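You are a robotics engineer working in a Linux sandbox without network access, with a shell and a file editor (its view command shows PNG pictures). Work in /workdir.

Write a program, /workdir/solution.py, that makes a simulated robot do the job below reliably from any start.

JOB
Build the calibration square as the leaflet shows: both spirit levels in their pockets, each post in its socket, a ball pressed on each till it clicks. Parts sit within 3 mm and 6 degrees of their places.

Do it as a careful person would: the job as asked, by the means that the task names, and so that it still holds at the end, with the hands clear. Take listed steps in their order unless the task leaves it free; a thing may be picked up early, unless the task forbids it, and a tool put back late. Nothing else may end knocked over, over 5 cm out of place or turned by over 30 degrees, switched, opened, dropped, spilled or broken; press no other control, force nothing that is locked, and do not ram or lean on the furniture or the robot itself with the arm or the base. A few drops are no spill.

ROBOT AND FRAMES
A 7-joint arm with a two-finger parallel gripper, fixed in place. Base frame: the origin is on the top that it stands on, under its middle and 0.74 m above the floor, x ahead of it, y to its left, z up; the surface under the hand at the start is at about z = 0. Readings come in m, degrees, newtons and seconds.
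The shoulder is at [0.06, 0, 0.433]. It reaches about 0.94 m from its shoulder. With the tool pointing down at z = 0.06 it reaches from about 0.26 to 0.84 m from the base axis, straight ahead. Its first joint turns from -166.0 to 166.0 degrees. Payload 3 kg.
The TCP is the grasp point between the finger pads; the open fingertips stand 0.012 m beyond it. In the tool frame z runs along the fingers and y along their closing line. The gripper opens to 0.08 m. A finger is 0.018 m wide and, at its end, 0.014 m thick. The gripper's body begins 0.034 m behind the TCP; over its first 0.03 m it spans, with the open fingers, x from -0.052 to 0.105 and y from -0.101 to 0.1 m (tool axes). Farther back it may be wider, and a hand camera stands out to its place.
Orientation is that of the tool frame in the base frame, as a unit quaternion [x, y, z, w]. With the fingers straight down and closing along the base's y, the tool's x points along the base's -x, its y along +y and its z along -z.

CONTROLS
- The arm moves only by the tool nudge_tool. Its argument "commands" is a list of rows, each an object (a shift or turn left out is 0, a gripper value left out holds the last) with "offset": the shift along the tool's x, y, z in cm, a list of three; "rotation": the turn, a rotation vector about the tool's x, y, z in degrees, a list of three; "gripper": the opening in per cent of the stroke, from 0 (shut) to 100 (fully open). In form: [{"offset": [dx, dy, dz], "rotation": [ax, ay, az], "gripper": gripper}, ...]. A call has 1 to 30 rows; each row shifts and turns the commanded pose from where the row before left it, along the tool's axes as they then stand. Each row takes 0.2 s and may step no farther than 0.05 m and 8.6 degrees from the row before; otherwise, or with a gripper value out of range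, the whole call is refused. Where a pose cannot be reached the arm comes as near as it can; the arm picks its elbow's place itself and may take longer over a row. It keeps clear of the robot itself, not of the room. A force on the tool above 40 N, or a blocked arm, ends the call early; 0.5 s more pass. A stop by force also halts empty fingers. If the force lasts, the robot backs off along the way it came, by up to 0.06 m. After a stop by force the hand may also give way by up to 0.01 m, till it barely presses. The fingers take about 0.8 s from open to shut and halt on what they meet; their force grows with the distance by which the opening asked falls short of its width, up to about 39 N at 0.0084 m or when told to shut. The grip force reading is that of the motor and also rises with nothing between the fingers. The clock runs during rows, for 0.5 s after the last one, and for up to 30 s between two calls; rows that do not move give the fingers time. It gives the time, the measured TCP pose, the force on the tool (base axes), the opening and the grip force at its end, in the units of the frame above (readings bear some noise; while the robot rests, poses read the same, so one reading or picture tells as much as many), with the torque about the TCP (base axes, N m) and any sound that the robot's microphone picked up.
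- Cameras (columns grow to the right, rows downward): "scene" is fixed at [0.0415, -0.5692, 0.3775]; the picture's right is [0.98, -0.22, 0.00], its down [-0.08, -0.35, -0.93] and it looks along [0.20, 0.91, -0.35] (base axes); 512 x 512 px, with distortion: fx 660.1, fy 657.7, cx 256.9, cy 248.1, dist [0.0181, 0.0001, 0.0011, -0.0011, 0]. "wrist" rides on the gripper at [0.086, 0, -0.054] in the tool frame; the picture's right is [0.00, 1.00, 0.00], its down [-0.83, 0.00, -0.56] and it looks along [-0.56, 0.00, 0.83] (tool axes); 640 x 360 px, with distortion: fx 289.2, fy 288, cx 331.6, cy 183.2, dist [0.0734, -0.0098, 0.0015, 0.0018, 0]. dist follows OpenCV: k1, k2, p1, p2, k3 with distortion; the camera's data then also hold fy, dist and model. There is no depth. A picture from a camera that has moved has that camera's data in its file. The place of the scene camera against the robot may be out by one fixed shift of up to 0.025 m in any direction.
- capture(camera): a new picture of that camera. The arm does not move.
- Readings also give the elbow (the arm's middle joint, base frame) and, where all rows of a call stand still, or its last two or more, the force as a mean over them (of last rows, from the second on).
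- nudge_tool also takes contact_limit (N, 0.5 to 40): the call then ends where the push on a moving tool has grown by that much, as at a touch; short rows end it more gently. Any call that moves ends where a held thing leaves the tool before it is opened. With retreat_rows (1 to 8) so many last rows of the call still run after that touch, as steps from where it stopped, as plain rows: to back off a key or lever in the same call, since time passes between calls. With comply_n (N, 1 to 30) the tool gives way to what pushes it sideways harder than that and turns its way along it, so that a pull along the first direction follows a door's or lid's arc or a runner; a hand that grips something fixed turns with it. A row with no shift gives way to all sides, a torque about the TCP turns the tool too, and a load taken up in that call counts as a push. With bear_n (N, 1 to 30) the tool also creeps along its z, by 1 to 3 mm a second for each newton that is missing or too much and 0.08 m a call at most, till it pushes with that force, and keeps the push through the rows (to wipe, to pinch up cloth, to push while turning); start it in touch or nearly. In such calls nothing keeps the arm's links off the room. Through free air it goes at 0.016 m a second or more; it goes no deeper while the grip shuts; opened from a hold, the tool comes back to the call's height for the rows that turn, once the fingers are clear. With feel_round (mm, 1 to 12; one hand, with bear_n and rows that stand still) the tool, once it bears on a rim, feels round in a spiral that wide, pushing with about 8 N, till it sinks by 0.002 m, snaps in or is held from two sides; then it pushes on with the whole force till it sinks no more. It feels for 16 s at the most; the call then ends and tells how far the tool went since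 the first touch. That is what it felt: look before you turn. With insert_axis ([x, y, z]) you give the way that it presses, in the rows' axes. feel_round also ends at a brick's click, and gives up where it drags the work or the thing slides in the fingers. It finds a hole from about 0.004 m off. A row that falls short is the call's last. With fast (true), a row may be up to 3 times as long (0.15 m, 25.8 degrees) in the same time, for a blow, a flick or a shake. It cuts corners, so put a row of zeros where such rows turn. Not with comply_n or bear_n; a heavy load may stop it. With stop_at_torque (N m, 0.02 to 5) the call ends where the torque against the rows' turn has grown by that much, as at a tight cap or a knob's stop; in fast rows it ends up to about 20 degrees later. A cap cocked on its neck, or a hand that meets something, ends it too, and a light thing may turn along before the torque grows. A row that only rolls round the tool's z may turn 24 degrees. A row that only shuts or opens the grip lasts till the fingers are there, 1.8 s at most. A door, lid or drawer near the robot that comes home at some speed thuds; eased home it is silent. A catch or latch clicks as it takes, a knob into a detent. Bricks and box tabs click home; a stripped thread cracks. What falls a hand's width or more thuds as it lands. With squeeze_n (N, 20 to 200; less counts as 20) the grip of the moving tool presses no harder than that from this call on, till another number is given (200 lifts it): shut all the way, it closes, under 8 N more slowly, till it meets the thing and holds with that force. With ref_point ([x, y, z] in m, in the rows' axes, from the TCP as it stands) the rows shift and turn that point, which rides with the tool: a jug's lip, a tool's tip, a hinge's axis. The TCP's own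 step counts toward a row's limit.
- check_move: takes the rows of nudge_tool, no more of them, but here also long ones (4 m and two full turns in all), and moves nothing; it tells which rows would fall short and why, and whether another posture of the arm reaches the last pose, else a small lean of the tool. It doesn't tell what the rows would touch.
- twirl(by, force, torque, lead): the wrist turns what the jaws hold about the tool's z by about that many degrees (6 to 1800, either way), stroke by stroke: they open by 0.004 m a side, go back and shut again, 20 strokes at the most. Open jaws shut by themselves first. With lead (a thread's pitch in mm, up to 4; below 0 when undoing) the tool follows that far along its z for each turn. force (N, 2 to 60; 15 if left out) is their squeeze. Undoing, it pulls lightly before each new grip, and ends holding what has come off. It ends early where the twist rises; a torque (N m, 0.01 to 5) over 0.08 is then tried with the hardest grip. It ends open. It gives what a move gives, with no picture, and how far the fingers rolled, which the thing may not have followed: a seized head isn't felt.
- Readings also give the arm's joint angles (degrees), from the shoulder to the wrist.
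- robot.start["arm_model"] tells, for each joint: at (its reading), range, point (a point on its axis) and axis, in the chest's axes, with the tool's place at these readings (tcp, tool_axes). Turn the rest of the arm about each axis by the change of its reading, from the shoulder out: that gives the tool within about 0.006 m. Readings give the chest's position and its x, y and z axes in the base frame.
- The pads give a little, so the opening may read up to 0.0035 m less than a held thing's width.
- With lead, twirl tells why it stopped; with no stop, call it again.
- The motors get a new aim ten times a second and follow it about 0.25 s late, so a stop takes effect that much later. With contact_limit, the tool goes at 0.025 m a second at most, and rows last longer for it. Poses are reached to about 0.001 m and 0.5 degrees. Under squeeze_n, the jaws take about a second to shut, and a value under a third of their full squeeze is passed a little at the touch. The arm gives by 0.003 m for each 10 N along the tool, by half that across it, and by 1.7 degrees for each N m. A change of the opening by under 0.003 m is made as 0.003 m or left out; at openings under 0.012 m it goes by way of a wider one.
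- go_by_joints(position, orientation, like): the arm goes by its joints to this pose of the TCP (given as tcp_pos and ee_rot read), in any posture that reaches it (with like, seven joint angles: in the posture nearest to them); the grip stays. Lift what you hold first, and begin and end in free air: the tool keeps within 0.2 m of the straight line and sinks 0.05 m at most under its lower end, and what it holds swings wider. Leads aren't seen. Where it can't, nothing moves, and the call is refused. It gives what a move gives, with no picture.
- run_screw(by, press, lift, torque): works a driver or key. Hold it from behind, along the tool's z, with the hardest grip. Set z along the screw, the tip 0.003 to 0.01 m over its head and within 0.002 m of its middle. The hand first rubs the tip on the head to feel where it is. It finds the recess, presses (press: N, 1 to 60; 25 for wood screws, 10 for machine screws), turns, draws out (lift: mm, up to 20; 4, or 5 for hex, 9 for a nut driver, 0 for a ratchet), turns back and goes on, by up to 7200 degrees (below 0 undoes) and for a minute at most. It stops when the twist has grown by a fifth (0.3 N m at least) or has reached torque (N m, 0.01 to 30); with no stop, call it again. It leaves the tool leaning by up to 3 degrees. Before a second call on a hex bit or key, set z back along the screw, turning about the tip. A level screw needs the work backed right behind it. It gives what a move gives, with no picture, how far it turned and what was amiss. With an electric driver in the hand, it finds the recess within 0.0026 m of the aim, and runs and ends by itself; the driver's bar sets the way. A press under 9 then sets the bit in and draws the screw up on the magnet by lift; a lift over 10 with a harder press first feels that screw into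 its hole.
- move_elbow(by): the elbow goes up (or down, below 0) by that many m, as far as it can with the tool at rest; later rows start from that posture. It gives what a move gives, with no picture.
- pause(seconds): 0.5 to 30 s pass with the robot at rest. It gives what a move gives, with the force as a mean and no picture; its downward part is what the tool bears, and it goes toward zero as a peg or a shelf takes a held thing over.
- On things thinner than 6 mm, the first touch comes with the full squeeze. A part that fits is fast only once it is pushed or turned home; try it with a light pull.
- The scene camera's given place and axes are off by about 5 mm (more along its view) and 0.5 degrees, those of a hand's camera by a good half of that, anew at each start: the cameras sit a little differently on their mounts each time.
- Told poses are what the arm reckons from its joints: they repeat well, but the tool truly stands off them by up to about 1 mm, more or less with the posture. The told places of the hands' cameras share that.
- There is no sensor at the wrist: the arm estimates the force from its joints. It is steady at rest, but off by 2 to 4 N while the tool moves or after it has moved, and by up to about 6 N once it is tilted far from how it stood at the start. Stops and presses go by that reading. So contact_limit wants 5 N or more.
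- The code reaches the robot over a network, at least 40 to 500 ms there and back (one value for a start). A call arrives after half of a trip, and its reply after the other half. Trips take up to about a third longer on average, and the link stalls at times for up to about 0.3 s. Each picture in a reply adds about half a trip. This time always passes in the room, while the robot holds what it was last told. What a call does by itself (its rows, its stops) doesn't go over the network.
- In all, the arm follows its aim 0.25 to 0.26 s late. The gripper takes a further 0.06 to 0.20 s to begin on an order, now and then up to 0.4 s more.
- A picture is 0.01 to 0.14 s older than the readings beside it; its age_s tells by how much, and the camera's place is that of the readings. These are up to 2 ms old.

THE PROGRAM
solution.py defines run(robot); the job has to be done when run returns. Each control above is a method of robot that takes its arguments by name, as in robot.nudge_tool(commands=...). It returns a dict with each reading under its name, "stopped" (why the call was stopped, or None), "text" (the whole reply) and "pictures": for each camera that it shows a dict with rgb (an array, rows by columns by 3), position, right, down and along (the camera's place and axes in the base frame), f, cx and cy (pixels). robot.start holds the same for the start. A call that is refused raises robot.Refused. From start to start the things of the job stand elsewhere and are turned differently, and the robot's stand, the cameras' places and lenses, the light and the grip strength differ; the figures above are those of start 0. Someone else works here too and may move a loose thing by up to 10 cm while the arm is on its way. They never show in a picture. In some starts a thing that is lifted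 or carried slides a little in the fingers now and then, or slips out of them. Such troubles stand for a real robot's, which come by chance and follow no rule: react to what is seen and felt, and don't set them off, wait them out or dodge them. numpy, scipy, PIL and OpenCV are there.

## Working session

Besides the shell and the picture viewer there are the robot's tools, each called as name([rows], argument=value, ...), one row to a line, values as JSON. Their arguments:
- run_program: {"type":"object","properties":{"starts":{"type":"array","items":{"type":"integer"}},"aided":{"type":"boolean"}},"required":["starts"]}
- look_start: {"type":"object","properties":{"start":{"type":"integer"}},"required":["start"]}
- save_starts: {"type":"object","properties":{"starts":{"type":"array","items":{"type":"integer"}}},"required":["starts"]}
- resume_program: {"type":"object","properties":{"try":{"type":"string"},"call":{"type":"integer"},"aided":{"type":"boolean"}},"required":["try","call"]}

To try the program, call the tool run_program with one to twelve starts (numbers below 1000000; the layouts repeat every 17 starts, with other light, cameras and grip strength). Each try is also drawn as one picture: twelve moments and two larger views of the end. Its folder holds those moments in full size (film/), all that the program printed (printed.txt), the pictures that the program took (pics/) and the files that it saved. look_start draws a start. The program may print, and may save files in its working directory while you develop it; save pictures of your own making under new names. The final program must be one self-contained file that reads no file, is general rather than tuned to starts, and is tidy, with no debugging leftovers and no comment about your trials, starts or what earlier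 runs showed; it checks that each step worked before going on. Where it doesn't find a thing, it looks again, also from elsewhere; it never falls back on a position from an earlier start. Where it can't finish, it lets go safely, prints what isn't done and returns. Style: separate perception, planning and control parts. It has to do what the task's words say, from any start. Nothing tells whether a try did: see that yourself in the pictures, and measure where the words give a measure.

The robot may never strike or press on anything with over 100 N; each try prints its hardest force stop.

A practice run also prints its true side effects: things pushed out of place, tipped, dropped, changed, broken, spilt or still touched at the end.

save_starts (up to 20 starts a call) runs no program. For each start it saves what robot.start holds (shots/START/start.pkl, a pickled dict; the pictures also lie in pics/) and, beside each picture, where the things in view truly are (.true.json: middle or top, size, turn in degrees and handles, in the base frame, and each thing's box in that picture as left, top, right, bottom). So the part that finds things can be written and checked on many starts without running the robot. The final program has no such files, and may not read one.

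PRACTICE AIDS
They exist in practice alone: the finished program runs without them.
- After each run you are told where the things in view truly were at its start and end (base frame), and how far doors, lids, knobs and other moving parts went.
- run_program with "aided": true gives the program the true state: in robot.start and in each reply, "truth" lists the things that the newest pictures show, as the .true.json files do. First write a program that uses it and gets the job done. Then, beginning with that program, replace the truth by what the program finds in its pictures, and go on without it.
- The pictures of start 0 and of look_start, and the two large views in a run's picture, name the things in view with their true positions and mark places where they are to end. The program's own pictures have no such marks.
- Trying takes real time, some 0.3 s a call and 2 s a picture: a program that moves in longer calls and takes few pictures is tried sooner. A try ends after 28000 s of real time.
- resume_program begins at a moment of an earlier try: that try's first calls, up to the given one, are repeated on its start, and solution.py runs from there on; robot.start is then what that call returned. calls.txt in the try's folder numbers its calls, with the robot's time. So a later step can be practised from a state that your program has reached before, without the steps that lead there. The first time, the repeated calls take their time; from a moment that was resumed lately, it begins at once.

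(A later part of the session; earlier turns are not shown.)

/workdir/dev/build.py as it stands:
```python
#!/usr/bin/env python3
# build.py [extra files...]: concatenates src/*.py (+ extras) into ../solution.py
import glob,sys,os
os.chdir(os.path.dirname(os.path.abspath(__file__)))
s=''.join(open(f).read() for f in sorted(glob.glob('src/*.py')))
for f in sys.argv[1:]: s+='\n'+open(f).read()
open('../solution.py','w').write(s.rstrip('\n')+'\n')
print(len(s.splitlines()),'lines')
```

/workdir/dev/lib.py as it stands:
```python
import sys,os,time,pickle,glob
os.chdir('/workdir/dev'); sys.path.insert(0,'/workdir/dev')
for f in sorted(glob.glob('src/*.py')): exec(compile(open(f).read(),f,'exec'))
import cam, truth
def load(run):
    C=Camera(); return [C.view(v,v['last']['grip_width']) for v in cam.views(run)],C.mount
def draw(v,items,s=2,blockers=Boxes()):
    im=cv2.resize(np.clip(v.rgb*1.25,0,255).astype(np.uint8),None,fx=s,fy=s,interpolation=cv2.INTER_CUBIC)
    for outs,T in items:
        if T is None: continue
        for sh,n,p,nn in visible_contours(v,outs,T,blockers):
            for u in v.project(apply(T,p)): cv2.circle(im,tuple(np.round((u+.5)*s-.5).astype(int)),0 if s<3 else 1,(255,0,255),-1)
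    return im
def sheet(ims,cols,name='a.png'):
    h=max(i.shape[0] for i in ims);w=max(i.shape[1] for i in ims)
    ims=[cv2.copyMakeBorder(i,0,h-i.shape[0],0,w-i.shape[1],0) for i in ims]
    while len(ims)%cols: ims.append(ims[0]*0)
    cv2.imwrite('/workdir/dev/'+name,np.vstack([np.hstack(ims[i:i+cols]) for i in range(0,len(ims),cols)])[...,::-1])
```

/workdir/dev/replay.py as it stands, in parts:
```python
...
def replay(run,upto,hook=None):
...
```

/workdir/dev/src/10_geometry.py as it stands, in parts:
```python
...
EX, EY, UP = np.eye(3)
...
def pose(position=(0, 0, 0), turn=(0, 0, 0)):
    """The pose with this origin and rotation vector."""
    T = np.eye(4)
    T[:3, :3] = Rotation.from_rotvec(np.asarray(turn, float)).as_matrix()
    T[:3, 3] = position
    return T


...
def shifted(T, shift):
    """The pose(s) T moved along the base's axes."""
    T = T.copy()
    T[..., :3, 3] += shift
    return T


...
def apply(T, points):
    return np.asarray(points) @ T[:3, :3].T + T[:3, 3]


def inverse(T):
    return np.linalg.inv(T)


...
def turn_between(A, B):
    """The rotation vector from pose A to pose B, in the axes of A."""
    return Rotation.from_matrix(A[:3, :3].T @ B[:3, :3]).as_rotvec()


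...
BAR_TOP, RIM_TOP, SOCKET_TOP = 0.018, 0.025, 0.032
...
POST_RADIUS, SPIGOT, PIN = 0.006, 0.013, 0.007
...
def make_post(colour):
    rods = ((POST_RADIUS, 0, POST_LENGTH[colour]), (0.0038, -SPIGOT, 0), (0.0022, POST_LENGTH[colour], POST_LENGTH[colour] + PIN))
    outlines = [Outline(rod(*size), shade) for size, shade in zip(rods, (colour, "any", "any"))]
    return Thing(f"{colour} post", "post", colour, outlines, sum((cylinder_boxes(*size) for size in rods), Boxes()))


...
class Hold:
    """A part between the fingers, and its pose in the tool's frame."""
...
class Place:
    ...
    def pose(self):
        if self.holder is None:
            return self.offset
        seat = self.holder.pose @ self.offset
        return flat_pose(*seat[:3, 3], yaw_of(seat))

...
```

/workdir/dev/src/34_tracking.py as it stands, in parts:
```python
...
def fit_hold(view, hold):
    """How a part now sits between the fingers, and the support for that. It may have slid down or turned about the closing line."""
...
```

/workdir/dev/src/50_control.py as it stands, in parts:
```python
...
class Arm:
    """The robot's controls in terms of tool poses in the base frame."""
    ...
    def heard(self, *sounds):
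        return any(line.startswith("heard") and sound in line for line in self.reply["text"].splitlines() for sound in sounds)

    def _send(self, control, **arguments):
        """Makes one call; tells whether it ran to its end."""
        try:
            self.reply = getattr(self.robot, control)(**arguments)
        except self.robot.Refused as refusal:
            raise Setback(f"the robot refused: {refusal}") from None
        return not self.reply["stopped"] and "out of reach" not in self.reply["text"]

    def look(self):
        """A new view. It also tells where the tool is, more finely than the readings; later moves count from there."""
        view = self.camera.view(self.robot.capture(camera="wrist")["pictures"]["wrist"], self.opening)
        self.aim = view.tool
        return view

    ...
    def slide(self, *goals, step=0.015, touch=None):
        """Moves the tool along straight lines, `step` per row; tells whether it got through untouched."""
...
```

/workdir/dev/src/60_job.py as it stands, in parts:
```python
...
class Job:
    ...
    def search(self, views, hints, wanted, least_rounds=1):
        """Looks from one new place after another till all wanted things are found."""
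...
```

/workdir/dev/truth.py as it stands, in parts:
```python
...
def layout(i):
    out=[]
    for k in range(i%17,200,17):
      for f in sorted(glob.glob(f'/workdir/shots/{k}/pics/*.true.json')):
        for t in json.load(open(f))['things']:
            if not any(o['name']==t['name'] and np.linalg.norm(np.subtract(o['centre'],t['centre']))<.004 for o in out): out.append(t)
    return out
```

```bash
cd /workdir/dev; cat > r1.py <<'E'
from replay import *
import lib
G,J,V,L=replay('010_start11',182)
W=J.world
print(sorted(V)[-12:])
for k in sorted(V)[-12:]: print(k,[(t['name'],t['centre']) for t in V[k].truth if 'marker' in t['name']])
ims=[lib.draw(V[k],[(t.outlines,t.pose) for t in W.things],s=1) for k in sorted(V)[-7:]]
lib.sheet(ims,2)
for t in W.things: print(t.name,None if t.pose is None else t.pose[:3,3].round(4),t.place and t.place.name)
print([t for t in lib.truth.layout(11) if 'marker' in t['name']])
E
OMP_NUM_THREADS=1 python r1.py
```

```text
At the ball on the red post: the fingers did not shut on the ball.
[149, 152, 154, 157, 159, 166, 169, 171, 176, 178, 180, 182]
149 [('marker ball', [0.798, 0.12, 0.01]), ('marker ball', [0.627, 0.421, 0.022]), ('marker ball', [0.639, 0.166, 0.01]), ('marker ball', [0.688, 0.352, 0.01])]
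152 [('marker ball', [0.798, 0.12, 0.01]), ('marker ball', [0.627, 0.421, 0.022]), ('marker ball', [0.639, 0.166, 0.01]), ('marker ball', [0.688, 0.352, 0.01])]
154 [('marker ball', [0.798, 0.12, 0.01]), ('marker ball', [0.627, 0.421, 0.022]), ('marker ball', [0.639, 0.166, 0.01]), ('marker ball', [0.688, 0.352, 0.01])]
157 [('marker ball', [0.798, 0.12, 0.01]), ('marker ball', [0.627, 0.421, 0.022]), ('marker ball', [0.639, 0.166, 0.01]), ('marker ball', [0.688, 0.352, 0.01])]
159 [('marker ball', [0.798, 0.12, 0.01]), ('marker ball', [0.627, 0.421, 0.022]), ('marker ball', [0.639, 0.166, 0.01]), ('marker ball', [0.688, 0.352, 0.01])]
166 [('marker ball', [0.798, 0.12, 0.01]), ('marker ball', [0.627, 0.421, 0.022]), ('marker ball', [0.639, 0.166, 0.01]), ('marker ball', [0.688, 0.352, 0.01])]
169 [('marker ball', [0.798, 0.12, 0.01]), ('marker ball', [0.627, 0.421, 0.022]), ('marker ball', [0.633, 0.09, 0.01]), ('marker ball', [0.688, 0.352, 0.01])]
171 [('marker ball', [0.798, 0.12, 0.01]), ('marker ball', [0.627, 0.421, 0.022]), ('marker ball', [0.633, 0.09, 0.01]), ('marker ball', [0.688, 0.352, 0.01])]
176 [('marker ball', [0.798, 0.12, 0.01]), ('marker ball', [0.627, 0.421, 0.022]), ('marker ball', [0.633, 0.09, 0.01]), ('marker ball', [0.688, 0.352, 0.01])]
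178 [('marker ball', [0.798, 0.12, 0.01]), ('marker ball', [0.627, 0.421, 0.022]), ('marker ball', [0.633, 0.09, 0.01]), ('marker ball', [0.688, 0.352, 0.01])]
180 [('marker ball', [0.798, 0.12, 0.01]), ('marker ball', [0.627, 0.421, 0.022]), ('marker ball', [0.633, 0.09, 0.01]), ('marker ball', [0.688, 0.352, 0.01])]
182 [('marker ball', [0.798, 0.12, 0.01]), ('marker ball', [0.627, 0.421, 0.022]), ('marker ball', [0.633, 0.09, 0.01]), ('marker ball', [0.688, 0.352, 0.01])]
frame [0.484  0.1528 0.0001] None
leaflet [0.3769 0.4169 0.    ] None
post board [0.1433 0.2666 0.0011] None
ball board [0.7032 0.4338 0.0006] None
spirit level [0.5008 0.0859 0.0253] the level in the short arm
spirit level None None
red post [0.4839 0.1524 0.0329] the red post
yellow post [0.3908 0.1273 0.0318] the yellow post
blue post [0.5178 0.019  0.0303] None
green post [0.2699 0.0966 0.0316] the green post
ball [0.6275 0.4184 0.0225] None
ball [0.6898 0.3506 0.0105] None
ball [0.634  0.0873 0.0105] None
ball [0.7993 0.1181 0.0105] None
[{'name': 'marker ball', 'centre': [0.798, 0.12, 0.01], 'size': [0.019, 0.019, 0.02], 'yaw': 48.0, 'tilt': 0, 'foot_top_z': [0.0, 0.02], 'box': [365, 392, 383, 411]}, {'name': 'marker ball', 'centre': [0.627, 0.421, 0.022], 'size': [0.019, 0.019, 0.02], 'yaw': 63.0, 'tilt': 0, 'foot_top_z': [0.012, 0.032], 'box': [425, 264, 438, 276]}, {'name': 'marker ball', 'centre': [0.639, 0.166, 0.01], 'size': [0.019, 0.019, 0.02], 'yaw': 75.0, 'tilt': 0, 'foot_top_z': [0.0, 0.02], 'box': [310, 317, 324, 333]}, {'name': 'marker ball', 'centre': [0.688, 0.352, 0.01], 'size': [0.019, 0.019, 0.02], 'yaw': 172.0, 'tilt': 0, 'foot_top_z': [0.0, 0.02], 'box': [426, 297, 439, 311]}]
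```

View /workdir/dev/a.png

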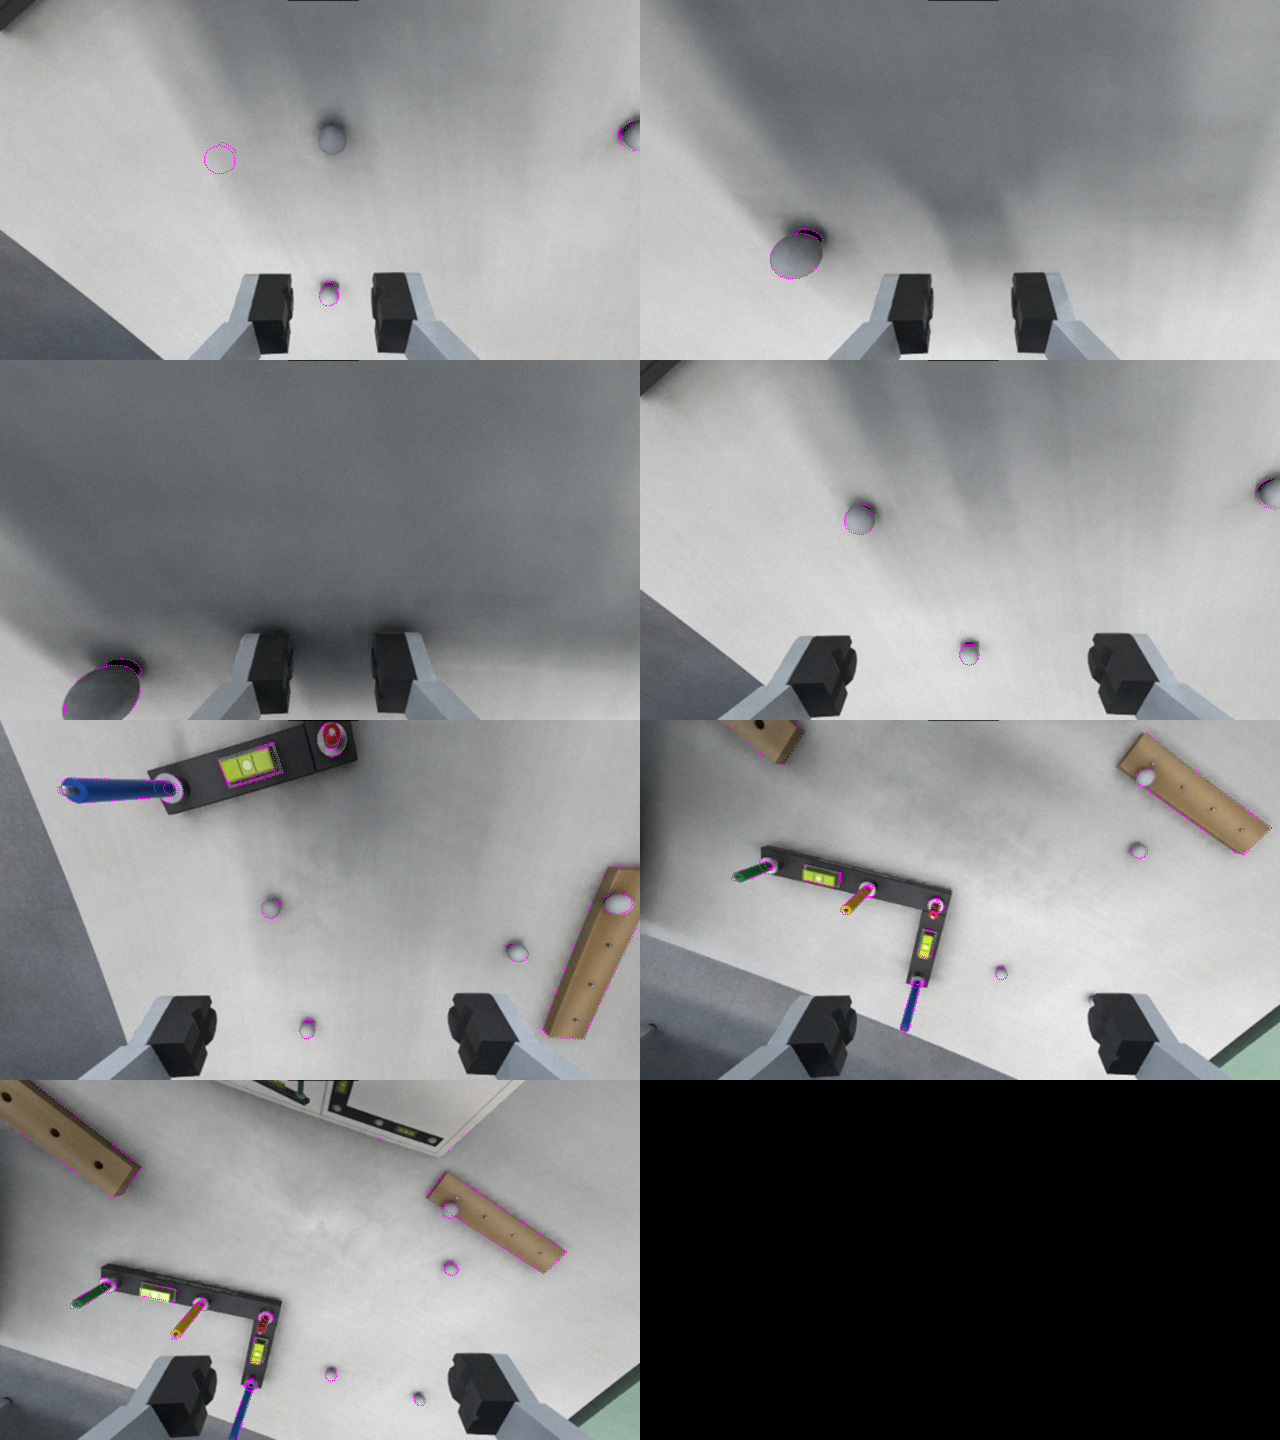

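```bash
cd /workdir/dev; cat > calls.py <<'E'
# calls run a b: prints calls with readings
import pickle,sys,numpy as np
np.set_printoptions(precision=2,suppress=True,linewidth=170)
from scipy.spatial.transform import Rotation as R
run=sys.argv[1]; L=pickle.load(open(f'/workdir/runs/{run}/log.pkl','rb'))
for a,b in zip(sys.argv[2::2],sys.argv[3::2]):
  for i in range(int(a),int(b)+1):
    n,k,r=L[i]
    if 'refused' in r: print(i,n,'REFUSED',r['refused']); continue
    if n=='capture':
        p=r['pictures']['wrist']; Rc=np.c_[p['right'],p['down'],p['along']]
        Rt=Rc@(R.from_rotvec([0,np.radians(-34.2),0])*R.from_rotvec([0,0,np.pi/2])).as_matrix().T
        print(i,'capture tool',(np.array(p['position'])-Rt@[.086,0,-.054])*1e3); continue
    if 'tcp_pos' not in r: print(i,n,r['text'][:100]); continue
    s=''
    if n=='nudge_tool':
        Rt=R.from_quat(r['ee_rot']).as_matrix(); c=k['commands']
        s='%d rows sum %s lim %s grip %s'%(len(c),Rt@np.sum([x.get('offset',[0,0,0]) for x in c],0)*10,k.get('contact_limit'),c[-1].get('gripper'))
    print(i,n,s,'tcp',np.array(r['tcp_pos'])*1e3,'F',r['ft_force'],'w',r['grip_width'],'t',r['clock'],r['stopped'] or '',[l for l in r['text'].splitlines() if l.startswith('heard')] or '')
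  print()
E
python calls.py 010_start12 123 128 139 146 264 270 403 408; python calls.py 010_start11 224 230 242 247 266 273
```

```text
123 check_move every row is in reach
124 nudge_tool 6 rows sum [-19.62 -10.59 -79.82] lim 10.0 grip None tcp [267.1 127.3 103.7] F [1.1, 0.8, 0.1] w 0.011 t 247.8  
125 capture tool [266.69 127.8  104.03]
126 nudge_tool 2 rows sum [ -6.58  -3.31 -26.15] lim 10.0 grip None tcp [261.2 123.4  78. ] F [1.3, 1.2, 1.2] w 0.011 t 250.2  
127 capture tool [260.55 123.6   78.08]
128 nudge_tool 7 rows sum [ -0.23   0.52 -23.12] lim 7.0 grip None tcp [261.3 124.9  67.6] F [0.4, 0.0, -0.3] w 0.011 t 252.6 stopped in row 6: the force on the tool changed by as much as was asked; the commanded pose now lies on the row's line, as far along as the tool got 

139 check_move every row is in reach
140 nudge_tool 6 rows sum [-12.86 -20.16 -78.92] lim 10.0 grip None tcp [266.2 130.5 103.8] F [0.3, 1.5, 1.0] w 0.011 t 274.0  
141 capture tool [265.63 130.61 103.87]
142 nudge_tool 2 rows sum [ -4.74  -6.24 -26.89] lim 10.0 grip None tcp [261.1 124.7  77. ] F [0.7, 1.0, 1.2] w 0.011 t 276.2  
143 capture tool [260.23 124.8   77.33]
144 nudge_tool 7 rows sum [  0.37  -0.1  -23.24] lim 7.0 grip None tcp [261.2 124.5  56.7] F [-0.5, 1.3, 1.5] w 0.011 t 279.1 stopped in row 7: the force on the tool changed by as much as was asked; the commanded pose now lies on the row's line, as far along as the tool got 
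145 nudge_tool 1 rows sum [0. 0. 0.] lim None grip 23.75 tcp [261.2 124.5  56.5] F [-1.0, 0.7, 1.0] w 0.019 t 280.8  
146 nudge_tool 17 rows sum [ 18.46  26.77 125.45] lim None grip None tcp [279.3 151.3 183.3] F [0.5, -0.1, -0.9] w 0.019 t 284.9  

264 check_move every row is in reach
265 nudge_tool 6 rows sum [-24.65  -6.75 -77.54] lim 10.0 grip None tcp [271.  126.7 119. ] F [0.9, 1.4, 1.4] w 0.0175 t 495.2  
266 capture tool [270.37 126.81 118.88]
267 nudge_tool 2 rows sum [ -8.89  -2.38 -25.58] lim 10.0 grip None tcp [262.2 124.6  93.6] F [1.2, 0.3, 0.3] w 0.0175 t 497.4  
268 capture tool [261.26 124.79  93.75]
269 nudge_tool 5 rows sum [  0.39  -0.31 -17.8 ] lim 7.0 grip None tcp [262.8 124.8  84.3] F [0.4, -0.1, -0.6] w 0.0175 t 499.5 stopped in row 5: the force on the tool changed by as much as was asked; the commanded pose now lies on the row's line, as far along as the tool got 
270 nudge_tool 16 rows sum [ 35.46   9.69 111.93] lim None grip None tcp [298.  133.2 196.3] F [-0.8, -0.1, -0.1] w 0.0175 t 503.4  

403 capture tool [267.01 121.54 119.52]
404 nudge_tool 2 rows sum [ -8.7    2.37 -25.6 ] lim 10.0 grip None tcp [260.1 122.8  93.9] F [-0.7, 0.0, 1.1] w 0.0175 t 725.5  
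405 capture tool [259.34 122.97  93.72]
406 nudge_tool 5 rows sum [ -0.79   1.01 -16.68] lim 7.0 grip None tcp [259.4 123.9  80.2] F [-0.4, 0.3, 0.2] w 0.0175 t 727.8 stopped in row 5: the force on the tool changed by as much as was asked; the commanded pose now lies on the row's line, as far along as the tool got ['heard: snap']
407 nudge_tool 1 rows sum [0. 0. 0.] lim None grip 32.49999999999999 tcp [259.4 123.9  80.3] F [0.1, 0.4, 0.6] w 0.0264 t 728.9  
408 nudge_tool 16 rows sum [ 36.29  -9.84 116.93] lim None grip None tcp [295.3 113.  196.9] F [-0.3, 0.3, -0.6] w 0.0264 t 732.9  

224 check_move every row is in reach
225 nudge_tool 6 rows sum [ -1.19   0.17 -82.87] lim 10.0 grip None tcp [516.1  24.4 156.7] F [0.4, 2.7, 2.0] w 0.012 t 387.6  
226 capture tool [516.48  23.98 156.31]
227 nudge_tool 2 rows sum [ -0.34  -0.54 -27.48] lim 10.0 grip None tcp [515.8  23.4 128.7] F [-0.6, 3.2, 1.3] w 0.012 t 389.9  
228 capture tool [515.98  22.78 129.  ]
229 nudge_tool 7 rows sum [  0.19   0.48 -23.03] lim 7.0 grip None tcp [516.5  24.  120.1] F [-1.8, 2.4, -0.6] w 0.012 t 392.1 stopped in row 5: the force on the tool changed by as much as was asked; the commanded pose now lies on the row's line, as far along as the tool got 
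230 nudge_tool 16 rows sum [  1.15  -1.48 118.86] lim None grip None tcp [516.7  23.2 238.9] F [-1.1, 0.1, -0.3] w 0.012 t 396.0  

242 capture tool [515.38  20.83 156.34]
243 nudge_tool 2 rows sum [  0.4    0.3  -27.53] lim 10.0 grip None tcp [515.4  21.3 128.7] F [-0.2, 0.7, 1.0] w 0.012 t 415.9  
244 capture tool [515.5   20.59 128.57]
245 nudge_tool 7 rows sum [  0.57   0.58 -22.87] lim 7.0 grip None tcp [516.7  22.4 108.7] F [-0.5, 2.4, 3.0] w 0.012 t 418.8 stopped in row 7: the force on the tool changed by as much as was asked; the commanded pose now lies on the row's line, as far along as the tool got 
246 nudge_tool 1 rows sum [0. 0. 0.] lim None grip 23.75 tcp [516.7  22.4 108.6] F [-0.6, 2.5, 2.6] w 0.019 t 420.4  
247 nudge_tool 17 rows sum [ -1.68  -0.45 130.  ] lim None grip None tcp [514.6  21.2 239.1] F [0.5, 0.0, 0.1] w 0.019 t 424.4  

266 nudge_tool 2 rows sum [ -0.14   0.5  -28.39] lim 10.0 grip None tcp [481.7 154.1  91.8] F [-1.4, 2.0, 1.1] w 0.0175 t 457.5  
267 capture tool [481.84 153.76  91.68]
268 nudge_tool 5 rows sum [  0.65  -0.53 -17.02] lim 7.0 grip None tcp [483.  153.7  78.9] F [-1.6, 2.4, 2.2] w 0.0175 t 459.7 stopped in row 5: the force on the tool changed by as much as was asked; the commanded pose now lies on the row's line, as far along as the tool got 
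269 nudge_tool 1 rows sum [ 0.03  0.   -2.  ] lim None grip None tcp [483.1 153.5  78.7] F [-2.2, 2.1, 6.3] w 0.0175 t 460.6  
270 nudge_tool 1 rows sum [ 0.03  0.01 -2.  ] lim None grip None tcp [483.3 153.3  78.5] F [-2.7, 3.0, 11.2] w 0.0175 t 461.4  
271 nudge_tool 1 rows sum [ 0.03  0.   -2.  ] lim None grip None tcp [483.4 154.   77.5] F [-3.4, 2.6, 14.4] w 0.0175 t 462.3  ['heard: snap']
272 nudge_tool 1 rows sum [0. 0. 0.] lim None grip 32.49999999999999 tcp [483.1 153.9  77.4] F [-1.0, 1.9, 2.0] w 0.0255 t 463.8  
273 nudge_tool 17 rows sum [ -1.17  -0.02 128.76] lim None grip None tcp [481.3 153.1 202.1] F [-1.3, 2.1, 1.0] w 0.0255 t 467.9  
```

```bash
cd /workdir/dev; cat > x_probe.py <<'E'
def run(robot):
    robot.start=dict(robot.pause(seconds=0.5))
    arm=Arm(robot); v=arm.look(); T0=arm.aim.copy(); ball=arm.opening>0.015
    goal=shifted(T0,np.array([0.39,-0.31,0])*1e-3 if ball else np.array([0.37,-0.1,0])*1e-3)
    entry=goal[2,3]-(0.0095 if ball else 0.0105)
    def at(d,z): G=shifted(goal,np.array([d[0],d[1],0])*1e-3); G[2,3]=z; return G
    pts=[(x,0) for x in (0,.5,1,1.5,2,-.5,-1,-1.5,-2)]+[(0,y) for y in (.5,1,1.5,2,-.5,-1,-1.5,-2)]
    for d in pts:
        for k in range(4):
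            up=arm.aim.copy(); up[2,3]=entry+0.006
            arm.slide(up,at(d,entry+0.006),at(d,entry+0.002),step=0.004)
            arm.look(); e=(arm.aim-at(d,0))[:2,3]*1e3
            if np.linalg.norm(e)<0.25: break
        p=(arm.aim-goal)[:2,3]*1e3
        ok=arm.slide(shifted(arm.aim,-(0.0045 if ball else 0.006)*UP),step=0.002,touch=5)
        F=arm.force; arm.look()
        print(d,'tries',k+1,'before',p.round(2),'after',((arm.aim-goal)[:2,3]*1e3).round(2),'sunk %.1f'%((entry-arm.aim[2,3])*1e3),ok,F)
E
python build.py x_probe.py
```

```text
1887 lines
```

resume_program(try="010_start12", call=143, aided=true)

```text
start 12: the program ran to its end; ended at 417 s after 144 calls; force stops 3, the hardest at 48 N; side effects: square post0 is still touched; picture: runs/011_start12/film.png
truly, at the start (base frame, m): calibration frame middle [0.388, 0.15, 0.016], turned -20.0 degrees; spirit level middle [0.391, 0.354, 0.008], turned 22.0 degrees; spirit level middle [0.452, 0.309, 0.008], turned -11.0 degrees; red post middle [0.196, 0.382, 0.032], turned 3.0 degrees; yellow post middle [0.096, 0.376, 0.052], turned 3.0 degrees; green post middle [0.246, 0.385, 0.042], turned 3.0 degrees; blue post middle [0.146, 0.379, 0.062], turned 3.0 degrees; marker ball middle [0.728, 0.39, 0.01], turned -168.0 degrees; marker ball middle [0.635, 0.128, 0.01], turned 148.0 degrees; marker ball middle [0.519, 0.335, 0.01], turned 94.0 degrees; marker ball middle [0.661, 0.362, 0.01], turned 77.0 degrees; post board middle [0.171, 0.381, 0.01], turned 3.0 degrees; leaflet middle [0.339, 0.556, 0.133], turned -6.0 degrees
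truly, at the end (base frame, m): calibration frame middle [0.388, 0.15, 0.016], turned -20.0 degrees; spirit level middle [0.284, 0.188, 0.026], turned -110.0 degrees; spirit level middle [0.41, 0.07, 0.026], turned 161.0 degrees; red post middle [0.261, 0.122, 0.057], turned -91.0 degrees; yellow post middle [0.097, 0.376, 0.052], turned 4.0 degrees; green post middle [0.246, 0.386, 0.042], turned 4.0 degrees; blue post middle [0.146, 0.381, 0.062], turned 4.0 degrees; marker ball middle [0.728, 0.39, 0.01], turned -168.0 degrees; marker ball middle [0.635, 0.128, 0.01], turned 148.0 degrees; marker ball middle [0.519, 0.335, 0.01], turned 94.0 degrees; marker ball middle [0.661, 0.362, 0.01], turned 77.0 degrees; post board middle [0.172, 0.381, 0.01], turned 4.0 degrees; leaflet middle [0.339, 0.556, 0.133], turned -6.0 degrees; ball board middle [0.66, 0.3, 0.009], turned 0.0 degrees
(0, 0) tries 4 before [-0.42  0.89] after [-0.23  0.5 ] sunk 4.1 True [0.1 0.4 1.1]
(0.5, 0) tries 1 before [ 0.48 -0.01] after [-0.07  0.2 ] sunk 3.8 True [1.6 1.5 1.5]
(1, 0) tries 3 before [1.18 0.17] after [1.1  0.06] sunk -1.3 False [-1.6  1.2  1. ]
(1.5, 0) tries 3 before [ 1.73 -0.09] after [1.39 0.02] sunk -1.3 False [0.3 0.4 0.9]
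(2, 0) tries 2 before [ 1.9  -0.12] after [1.36 0.07] sunk -1.7 False [-0.4  0.3  1.1]
(-0.5, 0) tries 4 before [ 0.25 -0.06] after [0.04 0.41] sunk 1.3 False [0.9 1.4 0.8]
(-1, 0) tries 4 before [-1.37  0.86] after [-0.47  0.55] sunk -1.2 False [0.5 0.3 0.4]
(-1.5, 0) tries 3 before [-1.28  0.1 ] after [-1.06  0.95] sunk -1.3 False [1.  0.3 0.2]
(-2, 0) tries 4 before [-2.91 -0.44] after [-2.77 -0.26] sunk -2.9 False [-0.2  1.  -0.7]
(0, 0.5) tries 1 before [0.08 0.6 ] after [-0.02  0.32] sunk 4.6 True [0.8 1.3 1. ]
(0, 1) tries 4 before [0.38 0.56] after [0.28 0.35] sunk 3.8 True [0.8 0.7 1.3]
(0, 1.5) tries 2 before [-0.2   1.58] after [0.06 1.25] sunk -0.9 False [0.6 0.6 1. ]
(0, 2) tries 4 before [-0.34  2.29] after [-0.36  1.78] sunk -1.5 False [0.4 0.  1.1]
(0, -0.5) tries 4 before [-0.02 -0.82] after [-0.01  0.15] sunk -0.8 False [-0.7  0.5 -0.8]
(0, -1) tries 4 before [ 0.27 -1.6 ] after [ 0.18 -1.1 ] sunk -1.4 False [-0.3  0.6  0. ]
(0, -1.5) tries 3 before [-0.08 -1.39] after [ 0.25 -0.76] sunk -1.7 False [0.3 0.8 1. ]
(0, -2) tries 4 before [-0.12 -2.09] after [-0.1  -2.06] sunk -2.5 False [-0.1  0.9 -0.3]
```

```bash
cd /workdir/dev; cat > x_probe2.py <<'E'
def run(robot):
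    robot.start=dict(robot.pause(seconds=0.5))
    arm=Arm(robot); v=arm.look(); T0=arm.aim.copy(); ball=arm.opening>0.015
    goal=shifted(T0,np.array([0.39,-0.31,0])*1e-3 if ball else np.array([0.37,0.2,0])*1e-3)
    entry=goal[2,3]-0.009
    def at(d,z): G=shifted(goal,np.array([d[0],d[1],0])*1e-3); G[2,3]=z; return G
    for d in [(1.3,0),(0,-1.5),(-1.5,1),(0,2.2)]:
        up=arm.aim.copy(); up[2,3]=entry+0.006
        arm.slide(up,at(d,entry+0.006),step=0.004)
        ok=arm.slide(at(d,entry-0.004),step=0.004,touch=7); arm.look()
        p=(arm.aim-goal)[:2,3]*1e3; t=arm.reply['clock']; z=arm.aim[2,3]
        arm._send('nudge_tool',commands=[{}]*5,bear_n=8,feel_round=3,insert_axis=(-UP@arm.aim[:3,:3]).tolist())
        print(arm.reply['text'] if d==(1.3,0) else [l for l in arm.reply['text'].splitlines() if 'fe' in l or 'heard' in l or 'stop' in l])
        F=arm.force; v=arm.look()
        print(d,'before',p.round(2),'%.1f'%((entry-z)*1e3),'after',((arm.aim-goal)[:2,3]*1e3).round(2),'sunk %.1f'%((entry-arm.aim[2,3])*1e3),ok,F,'dt %.1f'%(arm.reply['clock']-t),'turn',np.degrees(turn_between(goal,arm.aim)).round(2))
        if ball and entry-arm.aim[2,3]>0.003: break
E
python build.py x_probe2.py
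```

```text
1886 lines
```

resume_program(try="010_start12", call=143, aided=true)

```text
start 12: the program ran to its end; ended at 305 s after 22 calls; force stops 4, the hardest at 56 N; side effects: square post0 is still touched; picture: runs/012_start12/film.png
truly, at the start (base frame, m): calibration frame middle [0.388, 0.15, 0.016], turned -20.0 degrees; spirit level middle [0.391, 0.354, 0.008], turned 22.0 degrees; spirit level middle [0.452, 0.309, 0.008], turned -11.0 degrees; red post middle [0.196, 0.382, 0.032], turned 3.0 degrees; yellow post middle [0.096, 0.376, 0.052], turned 3.0 degrees; green post middle [0.246, 0.385, 0.042], turned 3.0 degrees; blue post middle [0.146, 0.379, 0.062], turned 3.0 degrees; marker ball middle [0.728, 0.39, 0.01], turned -168.0 degrees; marker ball middle [0.635, 0.128, 0.01], turned 148.0 degrees; marker ball middle [0.519, 0.335, 0.01], turned 94.0 degrees; marker ball middle [0.661, 0.362, 0.01], turned 77.0 degrees; post board middle [0.171, 0.381, 0.01], turned 3.0 degrees; leaflet middle [0.339, 0.556, 0.133], turned -6.0 degrees
truly, at the end (base frame, m): calibration frame middle [0.388, 0.15, 0.016], turned -20.0 degrees; spirit level middle [0.285, 0.188, 0.026], turned -110.0 degrees; spirit level middle [0.41, 0.07, 0.026], turned 161.0 degrees; red post middle [0.262, 0.127, 0.057], turned -91.0 degrees; yellow post middle [0.097, 0.376, 0.052], turned 4.0 degrees; green post middle [0.246, 0.386, 0.042], turned 4.0 degrees; blue post middle [0.146, 0.381, 0.062], turned 4.0 degrees; marker ball middle [0.728, 0.39, 0.01], turned -168.0 degrees; marker ball middle [0.635, 0.128, 0.01], turned 148.0 degrees; marker ball middle [0.519, 0.335, 0.01], turned 94.0 degrees; marker ball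 middle [0.661, 0.362, 0.01], turned 77.0 degrees; post board middle [0.172, 0.381, 0.01], turned 4.0 degrees; leaflet middle [0.339, 0.556, 0.133], turned -6.0 degrees; ball board middle [0.66, 0.3, 0.009], turned 0.0 degrees
clock: 284.3
tcp_pos: [0.2618, 0.125, 0.0567]
ee_rot: [-0.465, 0.873, -0.07, -0.127]
ft_force: [0.1, -0.2, -0.1]
mean force: [-0.84, 0.24, 3.89]
wrist_torque: [0.15, -0.04, 0.06]
grip_width: 0.0112
finger_force: 36.9
joint angles: [42.5, 28.9, -12.5, 164.5, -30.8, 2.6, 5.7]
elbow: [0.237, 0.1379, 0.671]
joints allow a turn about the tool's z of: [190.0, -240.0]
the tool went since the first touch: [-0.0004, 0.0, -0.0111]
chest position: [0.0001, 0.0001, 0.4327]
chest axes: [[1.0, 0.0, 0.0], [0.0, 1.0, 0.0], [0.0, 0.0, 1.0]]
stops so far: 1, the hardest at 40 N
stopped in row 5: the force on the tool passed its limit at 40 N (the readings are from after the stop); the commanded pose is now the measured one
(1.3, 0) before [ 1.61 -0.11] -0.2 after [ 0.48 -0.11] sunk 11.3 False [-0.84  0.24  3.89] dt 3.6 turn [-0.24 -0.18 -0.07]
['stops so far: 2, the hardest at 51 N', 'stopped in row 5: the force on the tool passed its limit at 51 N (the readings are from after the stop); the commanded pose is now the measured one']
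(0, -1.5) before [-0.1  -1.04] 0.1 after [-0.25 -0.72] sunk 11.8 False [0.54 3.48 2.58] dt 3.4 turn [ 0.05 -0.16 -0.03]
['stops so far: 2, the hardest at 51 N', 'stopped in row 5: it sank and bears again, or is held from two sides; the commanded pose is now the measured one']
(-1.5, 1) before [-0.99  0.99] -0.2 after [-0.54 -0.17] sunk 11.8 False [ 0.77 -0.96  5.6 ] dt 4.1 turn [ 0.05 -0.19 -0.04]
['stops so far: 4, the hardest at 56 N', 'stopped in row 3: the force on the tool passed its limit at 56 N (the readings are from after the stop); the commanded pose is now the measured one']
(0, 2.2) before [-0.41  2.72] -1.1 after [-0.04  3.3 ] sunk -1.3 False [0.17 0.17 8.67] dt 1.5 turn [ 0.04 -0.18 -0.03]
```

```bash
cd /workdir/runs; grep -n -i "limit at\|hardest" 011_start12/calls.txt | cut -c1-300 | head; sed -n 145,156p 011_start12/calls.txt | cut -c1-260; cd ../dev; python - <<'E'
import pickle,re
for run in ('010_start12','010_start11'):
    L=pickle.load(open(f'/workdir/runs/{run}/log.pkl','rb')); last=''
    for i,(n,k,r) in enumerate(L):
        m=re.search('stops so far.*',r.get('text',''))
        if m and m.group(0)!=last: last=m.group(0); print(run,i,n,last,r['stopped'])
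E
```

```text
145 278.0 s capture
146 279.8 s nudge_tool
147 280.0 s capture
148 281.9 s nudge_tool
149 282.1 s capture
150 283.7 s nudge_tool
151 283.9 s capture
152 285.8 s nudge_tool
153 286.0 s capture
154 287.7 s nudge_tool
155 287.9 s capture
156 289.9 s nudge_tool
```

```bash
cd /workdir/dev; cat > x_probe.py <<'E'
def run(robot):
    robot.start=dict(robot.pause(seconds=0.5))
    arm=Arm(robot); v=arm.look(); T0=arm.aim.copy()
    goal=shifted(T0,np.array([0.39,-0.31,0])*1e-3)
    entry=goal[2,3]-0.009
    def at(d,z): G=shifted(goal,np.array([d[0],d[1],0])*1e-3); G[2,3]=z; return G
    pts=[(x,y) for y in (0,.7,-.7,1.4,-1.4) for x in (0,.7,1.4,-.7,-1.4,-2.1)]
    for d in pts:
        up=arm.aim.copy(); up[2,3]=entry+0.006
        arm.slide(up,up,at(d,entry+0.006),at(d,entry+0.002),step=0.004)
        arm.look(); p=(arm.aim-goal)[:2,3]*1e3
        ok=arm.slide(shifted(arm.aim,-(0.0055)*UP),step=0.002,touch=5)
        F=arm.force; arm.look()
        print(d,'before',p.round(2),'after',((arm.aim-goal)[:2,3]*1e3).round(2),'sunk %.1f'%((entry-arm.aim[2,3])*1e3),ok,F,[l for l in arm.reply['text'].splitlines() if 'heard' in l or 'so far' in l])
        if arm.heard('snap'): break
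E
python build.py x_probe.py
```

```text
1885 lines
```

resume_program(try="010_start12", call=268, aided=true)

```text
start 12: the program ran to its end; ended at 621 s after 122 calls; force stops 0; side effects: square ball0 is still touched; picture: runs/013_start12/film.png
truly, at the start (base frame, m): calibration frame middle [0.388, 0.15, 0.016], turned -20.0 degrees; spirit level middle [0.391, 0.354, 0.008], turned 22.0 degrees; spirit level middle [0.452, 0.309, 0.008], turned -11.0 degrees; red post middle [0.196, 0.382, 0.032], turned 3.0 degrees; yellow post middle [0.096, 0.376, 0.052], turned 3.0 degrees; green post middle [0.246, 0.385, 0.042], turned 3.0 degrees; blue post middle [0.146, 0.379, 0.062], turned 3.0 degrees; marker ball middle [0.728, 0.39, 0.01], turned -168.0 degrees; marker ball middle [0.635, 0.128, 0.01], turned 148.0 degrees; marker ball middle [0.519, 0.335, 0.01], turned 94.0 degrees; marker ball middle [0.661, 0.362, 0.01], turned 77.0 degrees; post board middle [0.171, 0.381, 0.01], turned 3.0 degrees; leaflet middle [0.339, 0.556, 0.133], turned -6.0 degrees
truly, at the end (base frame, m): calibration frame middle [0.388, 0.15, 0.016], turned -20.0 degrees; spirit level middle [0.284, 0.188, 0.026], turned -110.0 degrees; spirit level middle [0.41, 0.07, 0.026], turned 161.0 degrees; red post middle [0.261, 0.123, 0.044], turned -97.0 degrees; yellow post middle [0.351, 0.091, 0.064], turned -149.0 degrees; green post middle [0.469, 0.049, 0.054], turned 146.0 degrees; blue post middle [0.308, 0.251, 0.074], turned 102.0 degrees; marker ball middle [0.26, 0.122, 0.076], turned 43.0 degrees; marker ball middle [0.635, 0.128, 0.01], turned 148.0 degrees; marker ball middle [0.519, 0.335, 0.01], turned 94.0 degrees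; marker ball middle [0.661, 0.362, 0.01], turned 77.0 degrees; post board middle [0.172, 0.381, 0.01], turned 4.0 degrees; leaflet middle [0.339, 0.556, 0.133], turned -6.0 degrees; ball board middle [0.66, 0.3, 0.009], turned 0.0 degrees
 [0.27 0.19] sunk 3.8 True [1.  0.9 0.9] []
(0.7, 0) before [ 1.09 -0.18] after [ 1.07 -0.17] sunk 0.3 False [ 0.5 -0.7  3.1] []
(1.4, 0) before [ 0.81 -0.48] after [1.01 0.02] sunk 0.3 False [0.5 1.1 0.8] []
(-0.7, 0) before [-1.39 -0.07] after [-0.67  0.25] sunk 3.7 True [-0.2 -0.2  1.6] []
(-1.4, 0) before [-1.19 -0.08] after [-1.42 -0.89] sunk 3.3 True [0.1 1.3 0.6] []
(-2.1, 0) before [-2.63  0.34] after [-1.92  0.65] sunk 3.4 True [ 0.  -0.5  1.3] []
(0, 0.7) before [-0.54  0.39] after [-0.42  0.14] sunk 4.1 True [0.3 0.4 0.8] []
(0.7, 0.7) before [0.75 0.77] after [0.83 0.75] sunk 0.4 False [0.4 0.5 1.6] []
(1.4, 0.7) before [0.97 0.48] after [1.19 0.77] sunk 0.1 False [-0.7  0.1  2.6] []
(-0.7, 0.7) before [-1.03  0.79] after [-1.01  0.88] sunk 3.6 True [0.2 0.4 2.1] []
(-1.4, 0.7) before [-0.95  0.09] after [-1.25  0.5 ] sunk 3.9 True [0.6 0.5 0.9] []
(-2.1, 0.7) before [-1.65  0.51] after [-2.28  1.38] sunk 3.0 True [ 0.8 -0.5  1.2] []
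(0, -0.7) before [ 0.65 -1.19] after [ 0.39 -1.31] sunk 3.8 True [0.  0.6 0.3] []
(0.7, -0.7) before [ 0.62 -0.82] after [ 1.13 -0.3 ] sunk 0.7 False [-0.1  0.5 -0.9] []
(1.4, -0.7) before [ 1.2  -1.88] after [ 1.58 -1.58] sunk 0.4 False [-0.8  0.6  0.4] []
(-0.7, -0.7) before [-1.1  -0.59] after [-0.91 -0.36] sunk -0.9 False [-0.2  0.3  0.1] []
(-1.4, -0.7) before [-2.04 -0.42] after [-1.6 -0.3] sunk -0.7 False [-0.3  1.2  0.6] []
(-2.1, -0.7) before [-2.23 -1.36] after [-2.19 -1.34] sunk -0.7 False [0.1 1.1 1.3] []
(0, 1.4) before [-0.27  1.84] after [0.34 2.05] sunk -0.4 False [-0.4  0.6  0.2] []
(0.7, 1.4) before [-0.26  0.75] after [0.24 0.83] sunk 0.5 False [0.7 0.6 1.1] []
(1.4, 1.4) before [1.12 1.54] after [1.38 1.45] sunk 0.0 False [ 0.4 -0.3 -0.4] []
(-0.7, 1.4) before [-0.5   1.45] after [-0.08  1.45] sunk 0.2 False [0.3 1.  2.2] []
(-1.4, 1.4) before [-2.2   1.44] after [-1.47  1.78] sunk -0.3 False [0.6 0.7 2.2] []
(-2.1, 1.4) before [-3.1   1.14] after [-2.64  1.34] sunk -0.2 False [-0.9  0.2  1.5] []
(0, -1.4) before [-0.43 -1.62] after [ 0.38 -1.43] sunk 3.2 True [0.3 0.3 1.2] []
(0.7, -1.4) before [ 0.39 -1.92] after [ 0.61 -1.74] sunk 3.8 True [0.1 1.3 0.5] []
(1.4, -1.4) before [ 0.98 -0.94] after [ 0.7  -1.77] sunk 2.8 True [1.  0.9 1.5] []
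(-0.7, -1.4) before [-0.22 -0.95] after [ 0.04 -1.07] sunk 3.6 True [0.9 0.5 1.6] []
(-1.4, -1.4) before [-1.56 -1.93] after [-1.58 -1.22] sunk 3.8 True [ 0.2  0.8 -0.1] []
(-2.1, -1.4) before [-2.03 -1.56] after [-1.97 -2.17] sunk 3.2 True [1.1 0.9 1.4] []
```

```bash
cd /workdir/dev; python calls.py 010_start12 204 208; cat > x_probe2.py <<'E'
def run(robot):
    robot.start=dict(robot.pause(seconds=0.5))
    arm=Arm(robot); v=arm.look(); goal=arm.aim.copy()
    entry=goal[2,3]-0.008
    def at(d,z): G=shifted(goal,np.array([d[0],d[1],0])*1e-3); G[2,3]=z; return G
    P=make_post('blue'); hold=Hold(P,inverse(goal)@pose((goal[0,3],goal[1,3],SOCKET_TOP+0.021)))
    def held(v):
        hold.offset=fit_hold(v,hold).pose; return (apply(hold.offset,(0,0,-SPIGOT))*1e3).round(1)
    print(held(v),held(v))
    for mode in ('own','feel'):
      for d in [(1.3,0),(0,-1.5),(-1.5,1),(0,1.6),(1,-1),(-1.2,-.4)]:
        up=arm.aim.copy(); up[2,3]=entry+0.006
        arm.slide(up,up,at(d,entry+0.006),step=0.004)
        ok=arm.slide(at(d,entry-0.004),step=0.002,touch=5); arm.look()
        p=(arm.aim-goal)[:2,3]*1e3; t=arm.reply['clock']; z=arm.aim[2,3]
        if ok: print(d,'went in',p.round(2)); continue
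        if mode=='feel':
            arm.slide(shifted(arm.aim,-0.001*UP))
            arm._send('nudge_tool',commands=[{}]*5,bear_n=4,feel_round=3,insert_axis=(-UP@arm.aim[:3,:3]).tolist())
        else:
            c=shifted(arm.aim,-0.0014*UP); k=np.arange(28)
            arm.slide(c,*[shifted(c,r*np.array([np.cos(a),np.sin(a),0])) for r,a in zip(np.linspace(.0007,.0026,28),k*np.pi/4)],c)
        F=arm.force; v=arm.look()
        print(mode,d,'before',p.round(2),'%.1f'%((entry-z)*1e3),'after',((arm.aim-goal)[:2,3]*1e3).round(2),'sunk %.1f'%((entry-arm.aim[2,3])*1e3),F,'dt %.1f'%(arm.reply['clock']-t),held(v),(arm.reply['stopped'] or '')[:70])
        if mode=='own':
            print('   in' if arm.slide(shifted(arm.aim,-0.004*UP),step=0.002,touch=5) else '   NOT')
E
python build.py x_probe2.py
```

```text
204 capture tool [306.82 250.55 157.27]
205 nudge_tool 2 rows sum [ -0.3   -0.24 -28.17] lim 10.0 grip None tcp [307.4 249.6 128.9] F [0.4, 1.2, 1.5] w 0.012 t 387.7  
206 capture tool [306.7  250.21 128.95]
207 nudge_tool 7 rows sum [ -0.19   0.51 -22.74] lim 7.0 grip None tcp [306.7 250.9 109.1] F [-1.0, 0.8, 3.1] w 0.012 t 390.6 stopped in row 7: the force on the tool changed by as much as was asked; the commanded pose now lies on the row's line, as far along as the tool got 
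208 nudge_tool 1 rows sum [0. 0. 0.] lim None grip 23.75 tcp [306.7 250.9 109.1] F [-1.0, 0.9, 2.3] w 0.0188 t 392.3  

1896 lines
```

resume_program(try="010_start12", call=206, aided=true)

```text
start 12: the program ran to its end; ended at 511 s after 68 calls; force stops 0; side effects: square post3 is still touched; picture: runs/014_start12/film.png
truly, at the start (base frame, m): calibration frame middle [0.388, 0.15, 0.016], turned -20.0 degrees; spirit level middle [0.391, 0.354, 0.008], turned 22.0 degrees; spirit level middle [0.452, 0.309, 0.008], turned -11.0 degrees; red post middle [0.196, 0.382, 0.032], turned 3.0 degrees; yellow post middle [0.096, 0.376, 0.052], turned 3.0 degrees; green post middle [0.246, 0.385, 0.042], turned 3.0 degrees; blue post middle [0.146, 0.379, 0.062], turned 3.0 degrees; marker ball middle [0.728, 0.39, 0.01], turned -168.0 degrees; marker ball middle [0.635, 0.128, 0.01], turned 148.0 degrees; marker ball middle [0.519, 0.335, 0.01], turned 94.0 degrees; marker ball middle [0.661, 0.362, 0.01], turned 77.0 degrees; post board middle [0.171, 0.381, 0.01], turned 3.0 degrees; leaflet middle [0.339, 0.556, 0.133], turned -6.0 degrees
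truly, at the end (base frame, m): calibration frame middle [0.388, 0.15, 0.016], turned -20.0 degrees; spirit level middle [0.284, 0.188, 0.026], turned -110.0 degrees; spirit level middle [0.41, 0.07, 0.026], turned 161.0 degrees; red post middle [0.261, 0.124, 0.044], turned -92.0 degrees; yellow post middle [0.351, 0.091, 0.064], turned -149.0 degrees; green post middle [0.246, 0.386, 0.042], turned 4.0 degrees; blue post middle [0.309, 0.252, 0.074], turned 96.0 degrees; marker ball middle [0.728, 0.39, 0.01], turned -168.0 degrees; marker ball middle [0.635, 0.128, 0.01], turned 148.0 degrees; marker ball middle [0.519, 0.335, 0.01], turned 94.0 degrees; marker ball middle [0.661, 0.362, 0.01], turned 77.0 degrees; post board middle [0.172, 0.381, 0.01], turned 4.0 degrees; leaflet middle [0.339, 0.556, 0.133], turned -6.0 degrees; ball board middle [0.66, 0.3, 0.009], turned 0.0 degrees
[ 4.1 -2.2 89.1] [ 4.1 -2.2 89.2]
own (1.3, 0) before [0.75 0.32] 1.2 after [0.98 0.28] sunk 2.8 [ 0.3  1.5 -0.1] dt 7.0 [ 4.1 -2.9 89.2] 
   in
own (0, -1.5) before [ 0.58 -1.12] 0.3 after [-0.07 -1.17] sunk 1.9 [-0.4  2.1  0.4] dt 7.1 [ 4.1 -3.5 89.3] 
   in
(-1.5, 1) went in [-0.77  0.24]
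own (0, 1.6) before [-0.09  1.09] 0.5 after [-0.4   1.79] sunk 1.7 [ 1.4 -0.9  0. ] dt 7.0 [ 4.2 -1.6 89.3] 
   in
own (1, -1) before [ 1.84 -0.62] -0.5 after [ 1.73 -0.57] sunk 0.6 [-0.1  1.5 -0.3] dt 7.0 [ 4.2 -3.2 89.4] 
   NOT
own (-1.2, -0.4) before [-1.44 -0.79] -0.3 after [-1.55 -0.64] sunk -0.1 [1.3 2.5 1.6] dt 7.0 [ 4.2 -2.4 89.4] 
   NOT
(1.3, 0) went in [ 0.37 -0.37]
feel (0, -1.5) before [-0.18 -1.09] 1.1 after [-0.65 -0.08] sunk 12.6 [-0.74  0.81  2.41] dt 5.0 [ 4.2 -3.2 89.4] stopped in row 5: it sank and bears again, or is held from two sides; 
feel (-1.5, 1) before [-0.96  0.93] 1.5 after [-0.55 -0.12] sunk 12.8 [ 0.8  -0.97  2.33] dt 5.0 [ 4.2 -1.2 89.5] stopped in row 5: it sank and bears again, or is held from two sides; 
feel (0, 1.6) before [-0.55  1.59] 1.6 after [-0.55  0.39] sunk 12.9 [-0.42 -1.39  2.51] dt 5.5 [ 4.4 -1.7 89.7] stopped in row 5: it sank and bears again, or is held from two sides; 
feel (1, -1) before [ 1.38 -1.11] -0.2 after [0.71 0.78] sunk 12.8 [-0.28  0.09  2.75] dt 6.0 [ 4.6 -2.2 89.9] stopped in row 5: it sank and bears again, or is held from two sides; 
feel (-1.2, -0.4) before [-0.91 -0.97] -0.2 after [1.87 2.27] sunk 12.5 [-0.21  0.09  3.19] dt 8.4 [ 4.2 -2.3 89.7] stopped in row 5: it sank and bears again, or is held from two sides;
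```

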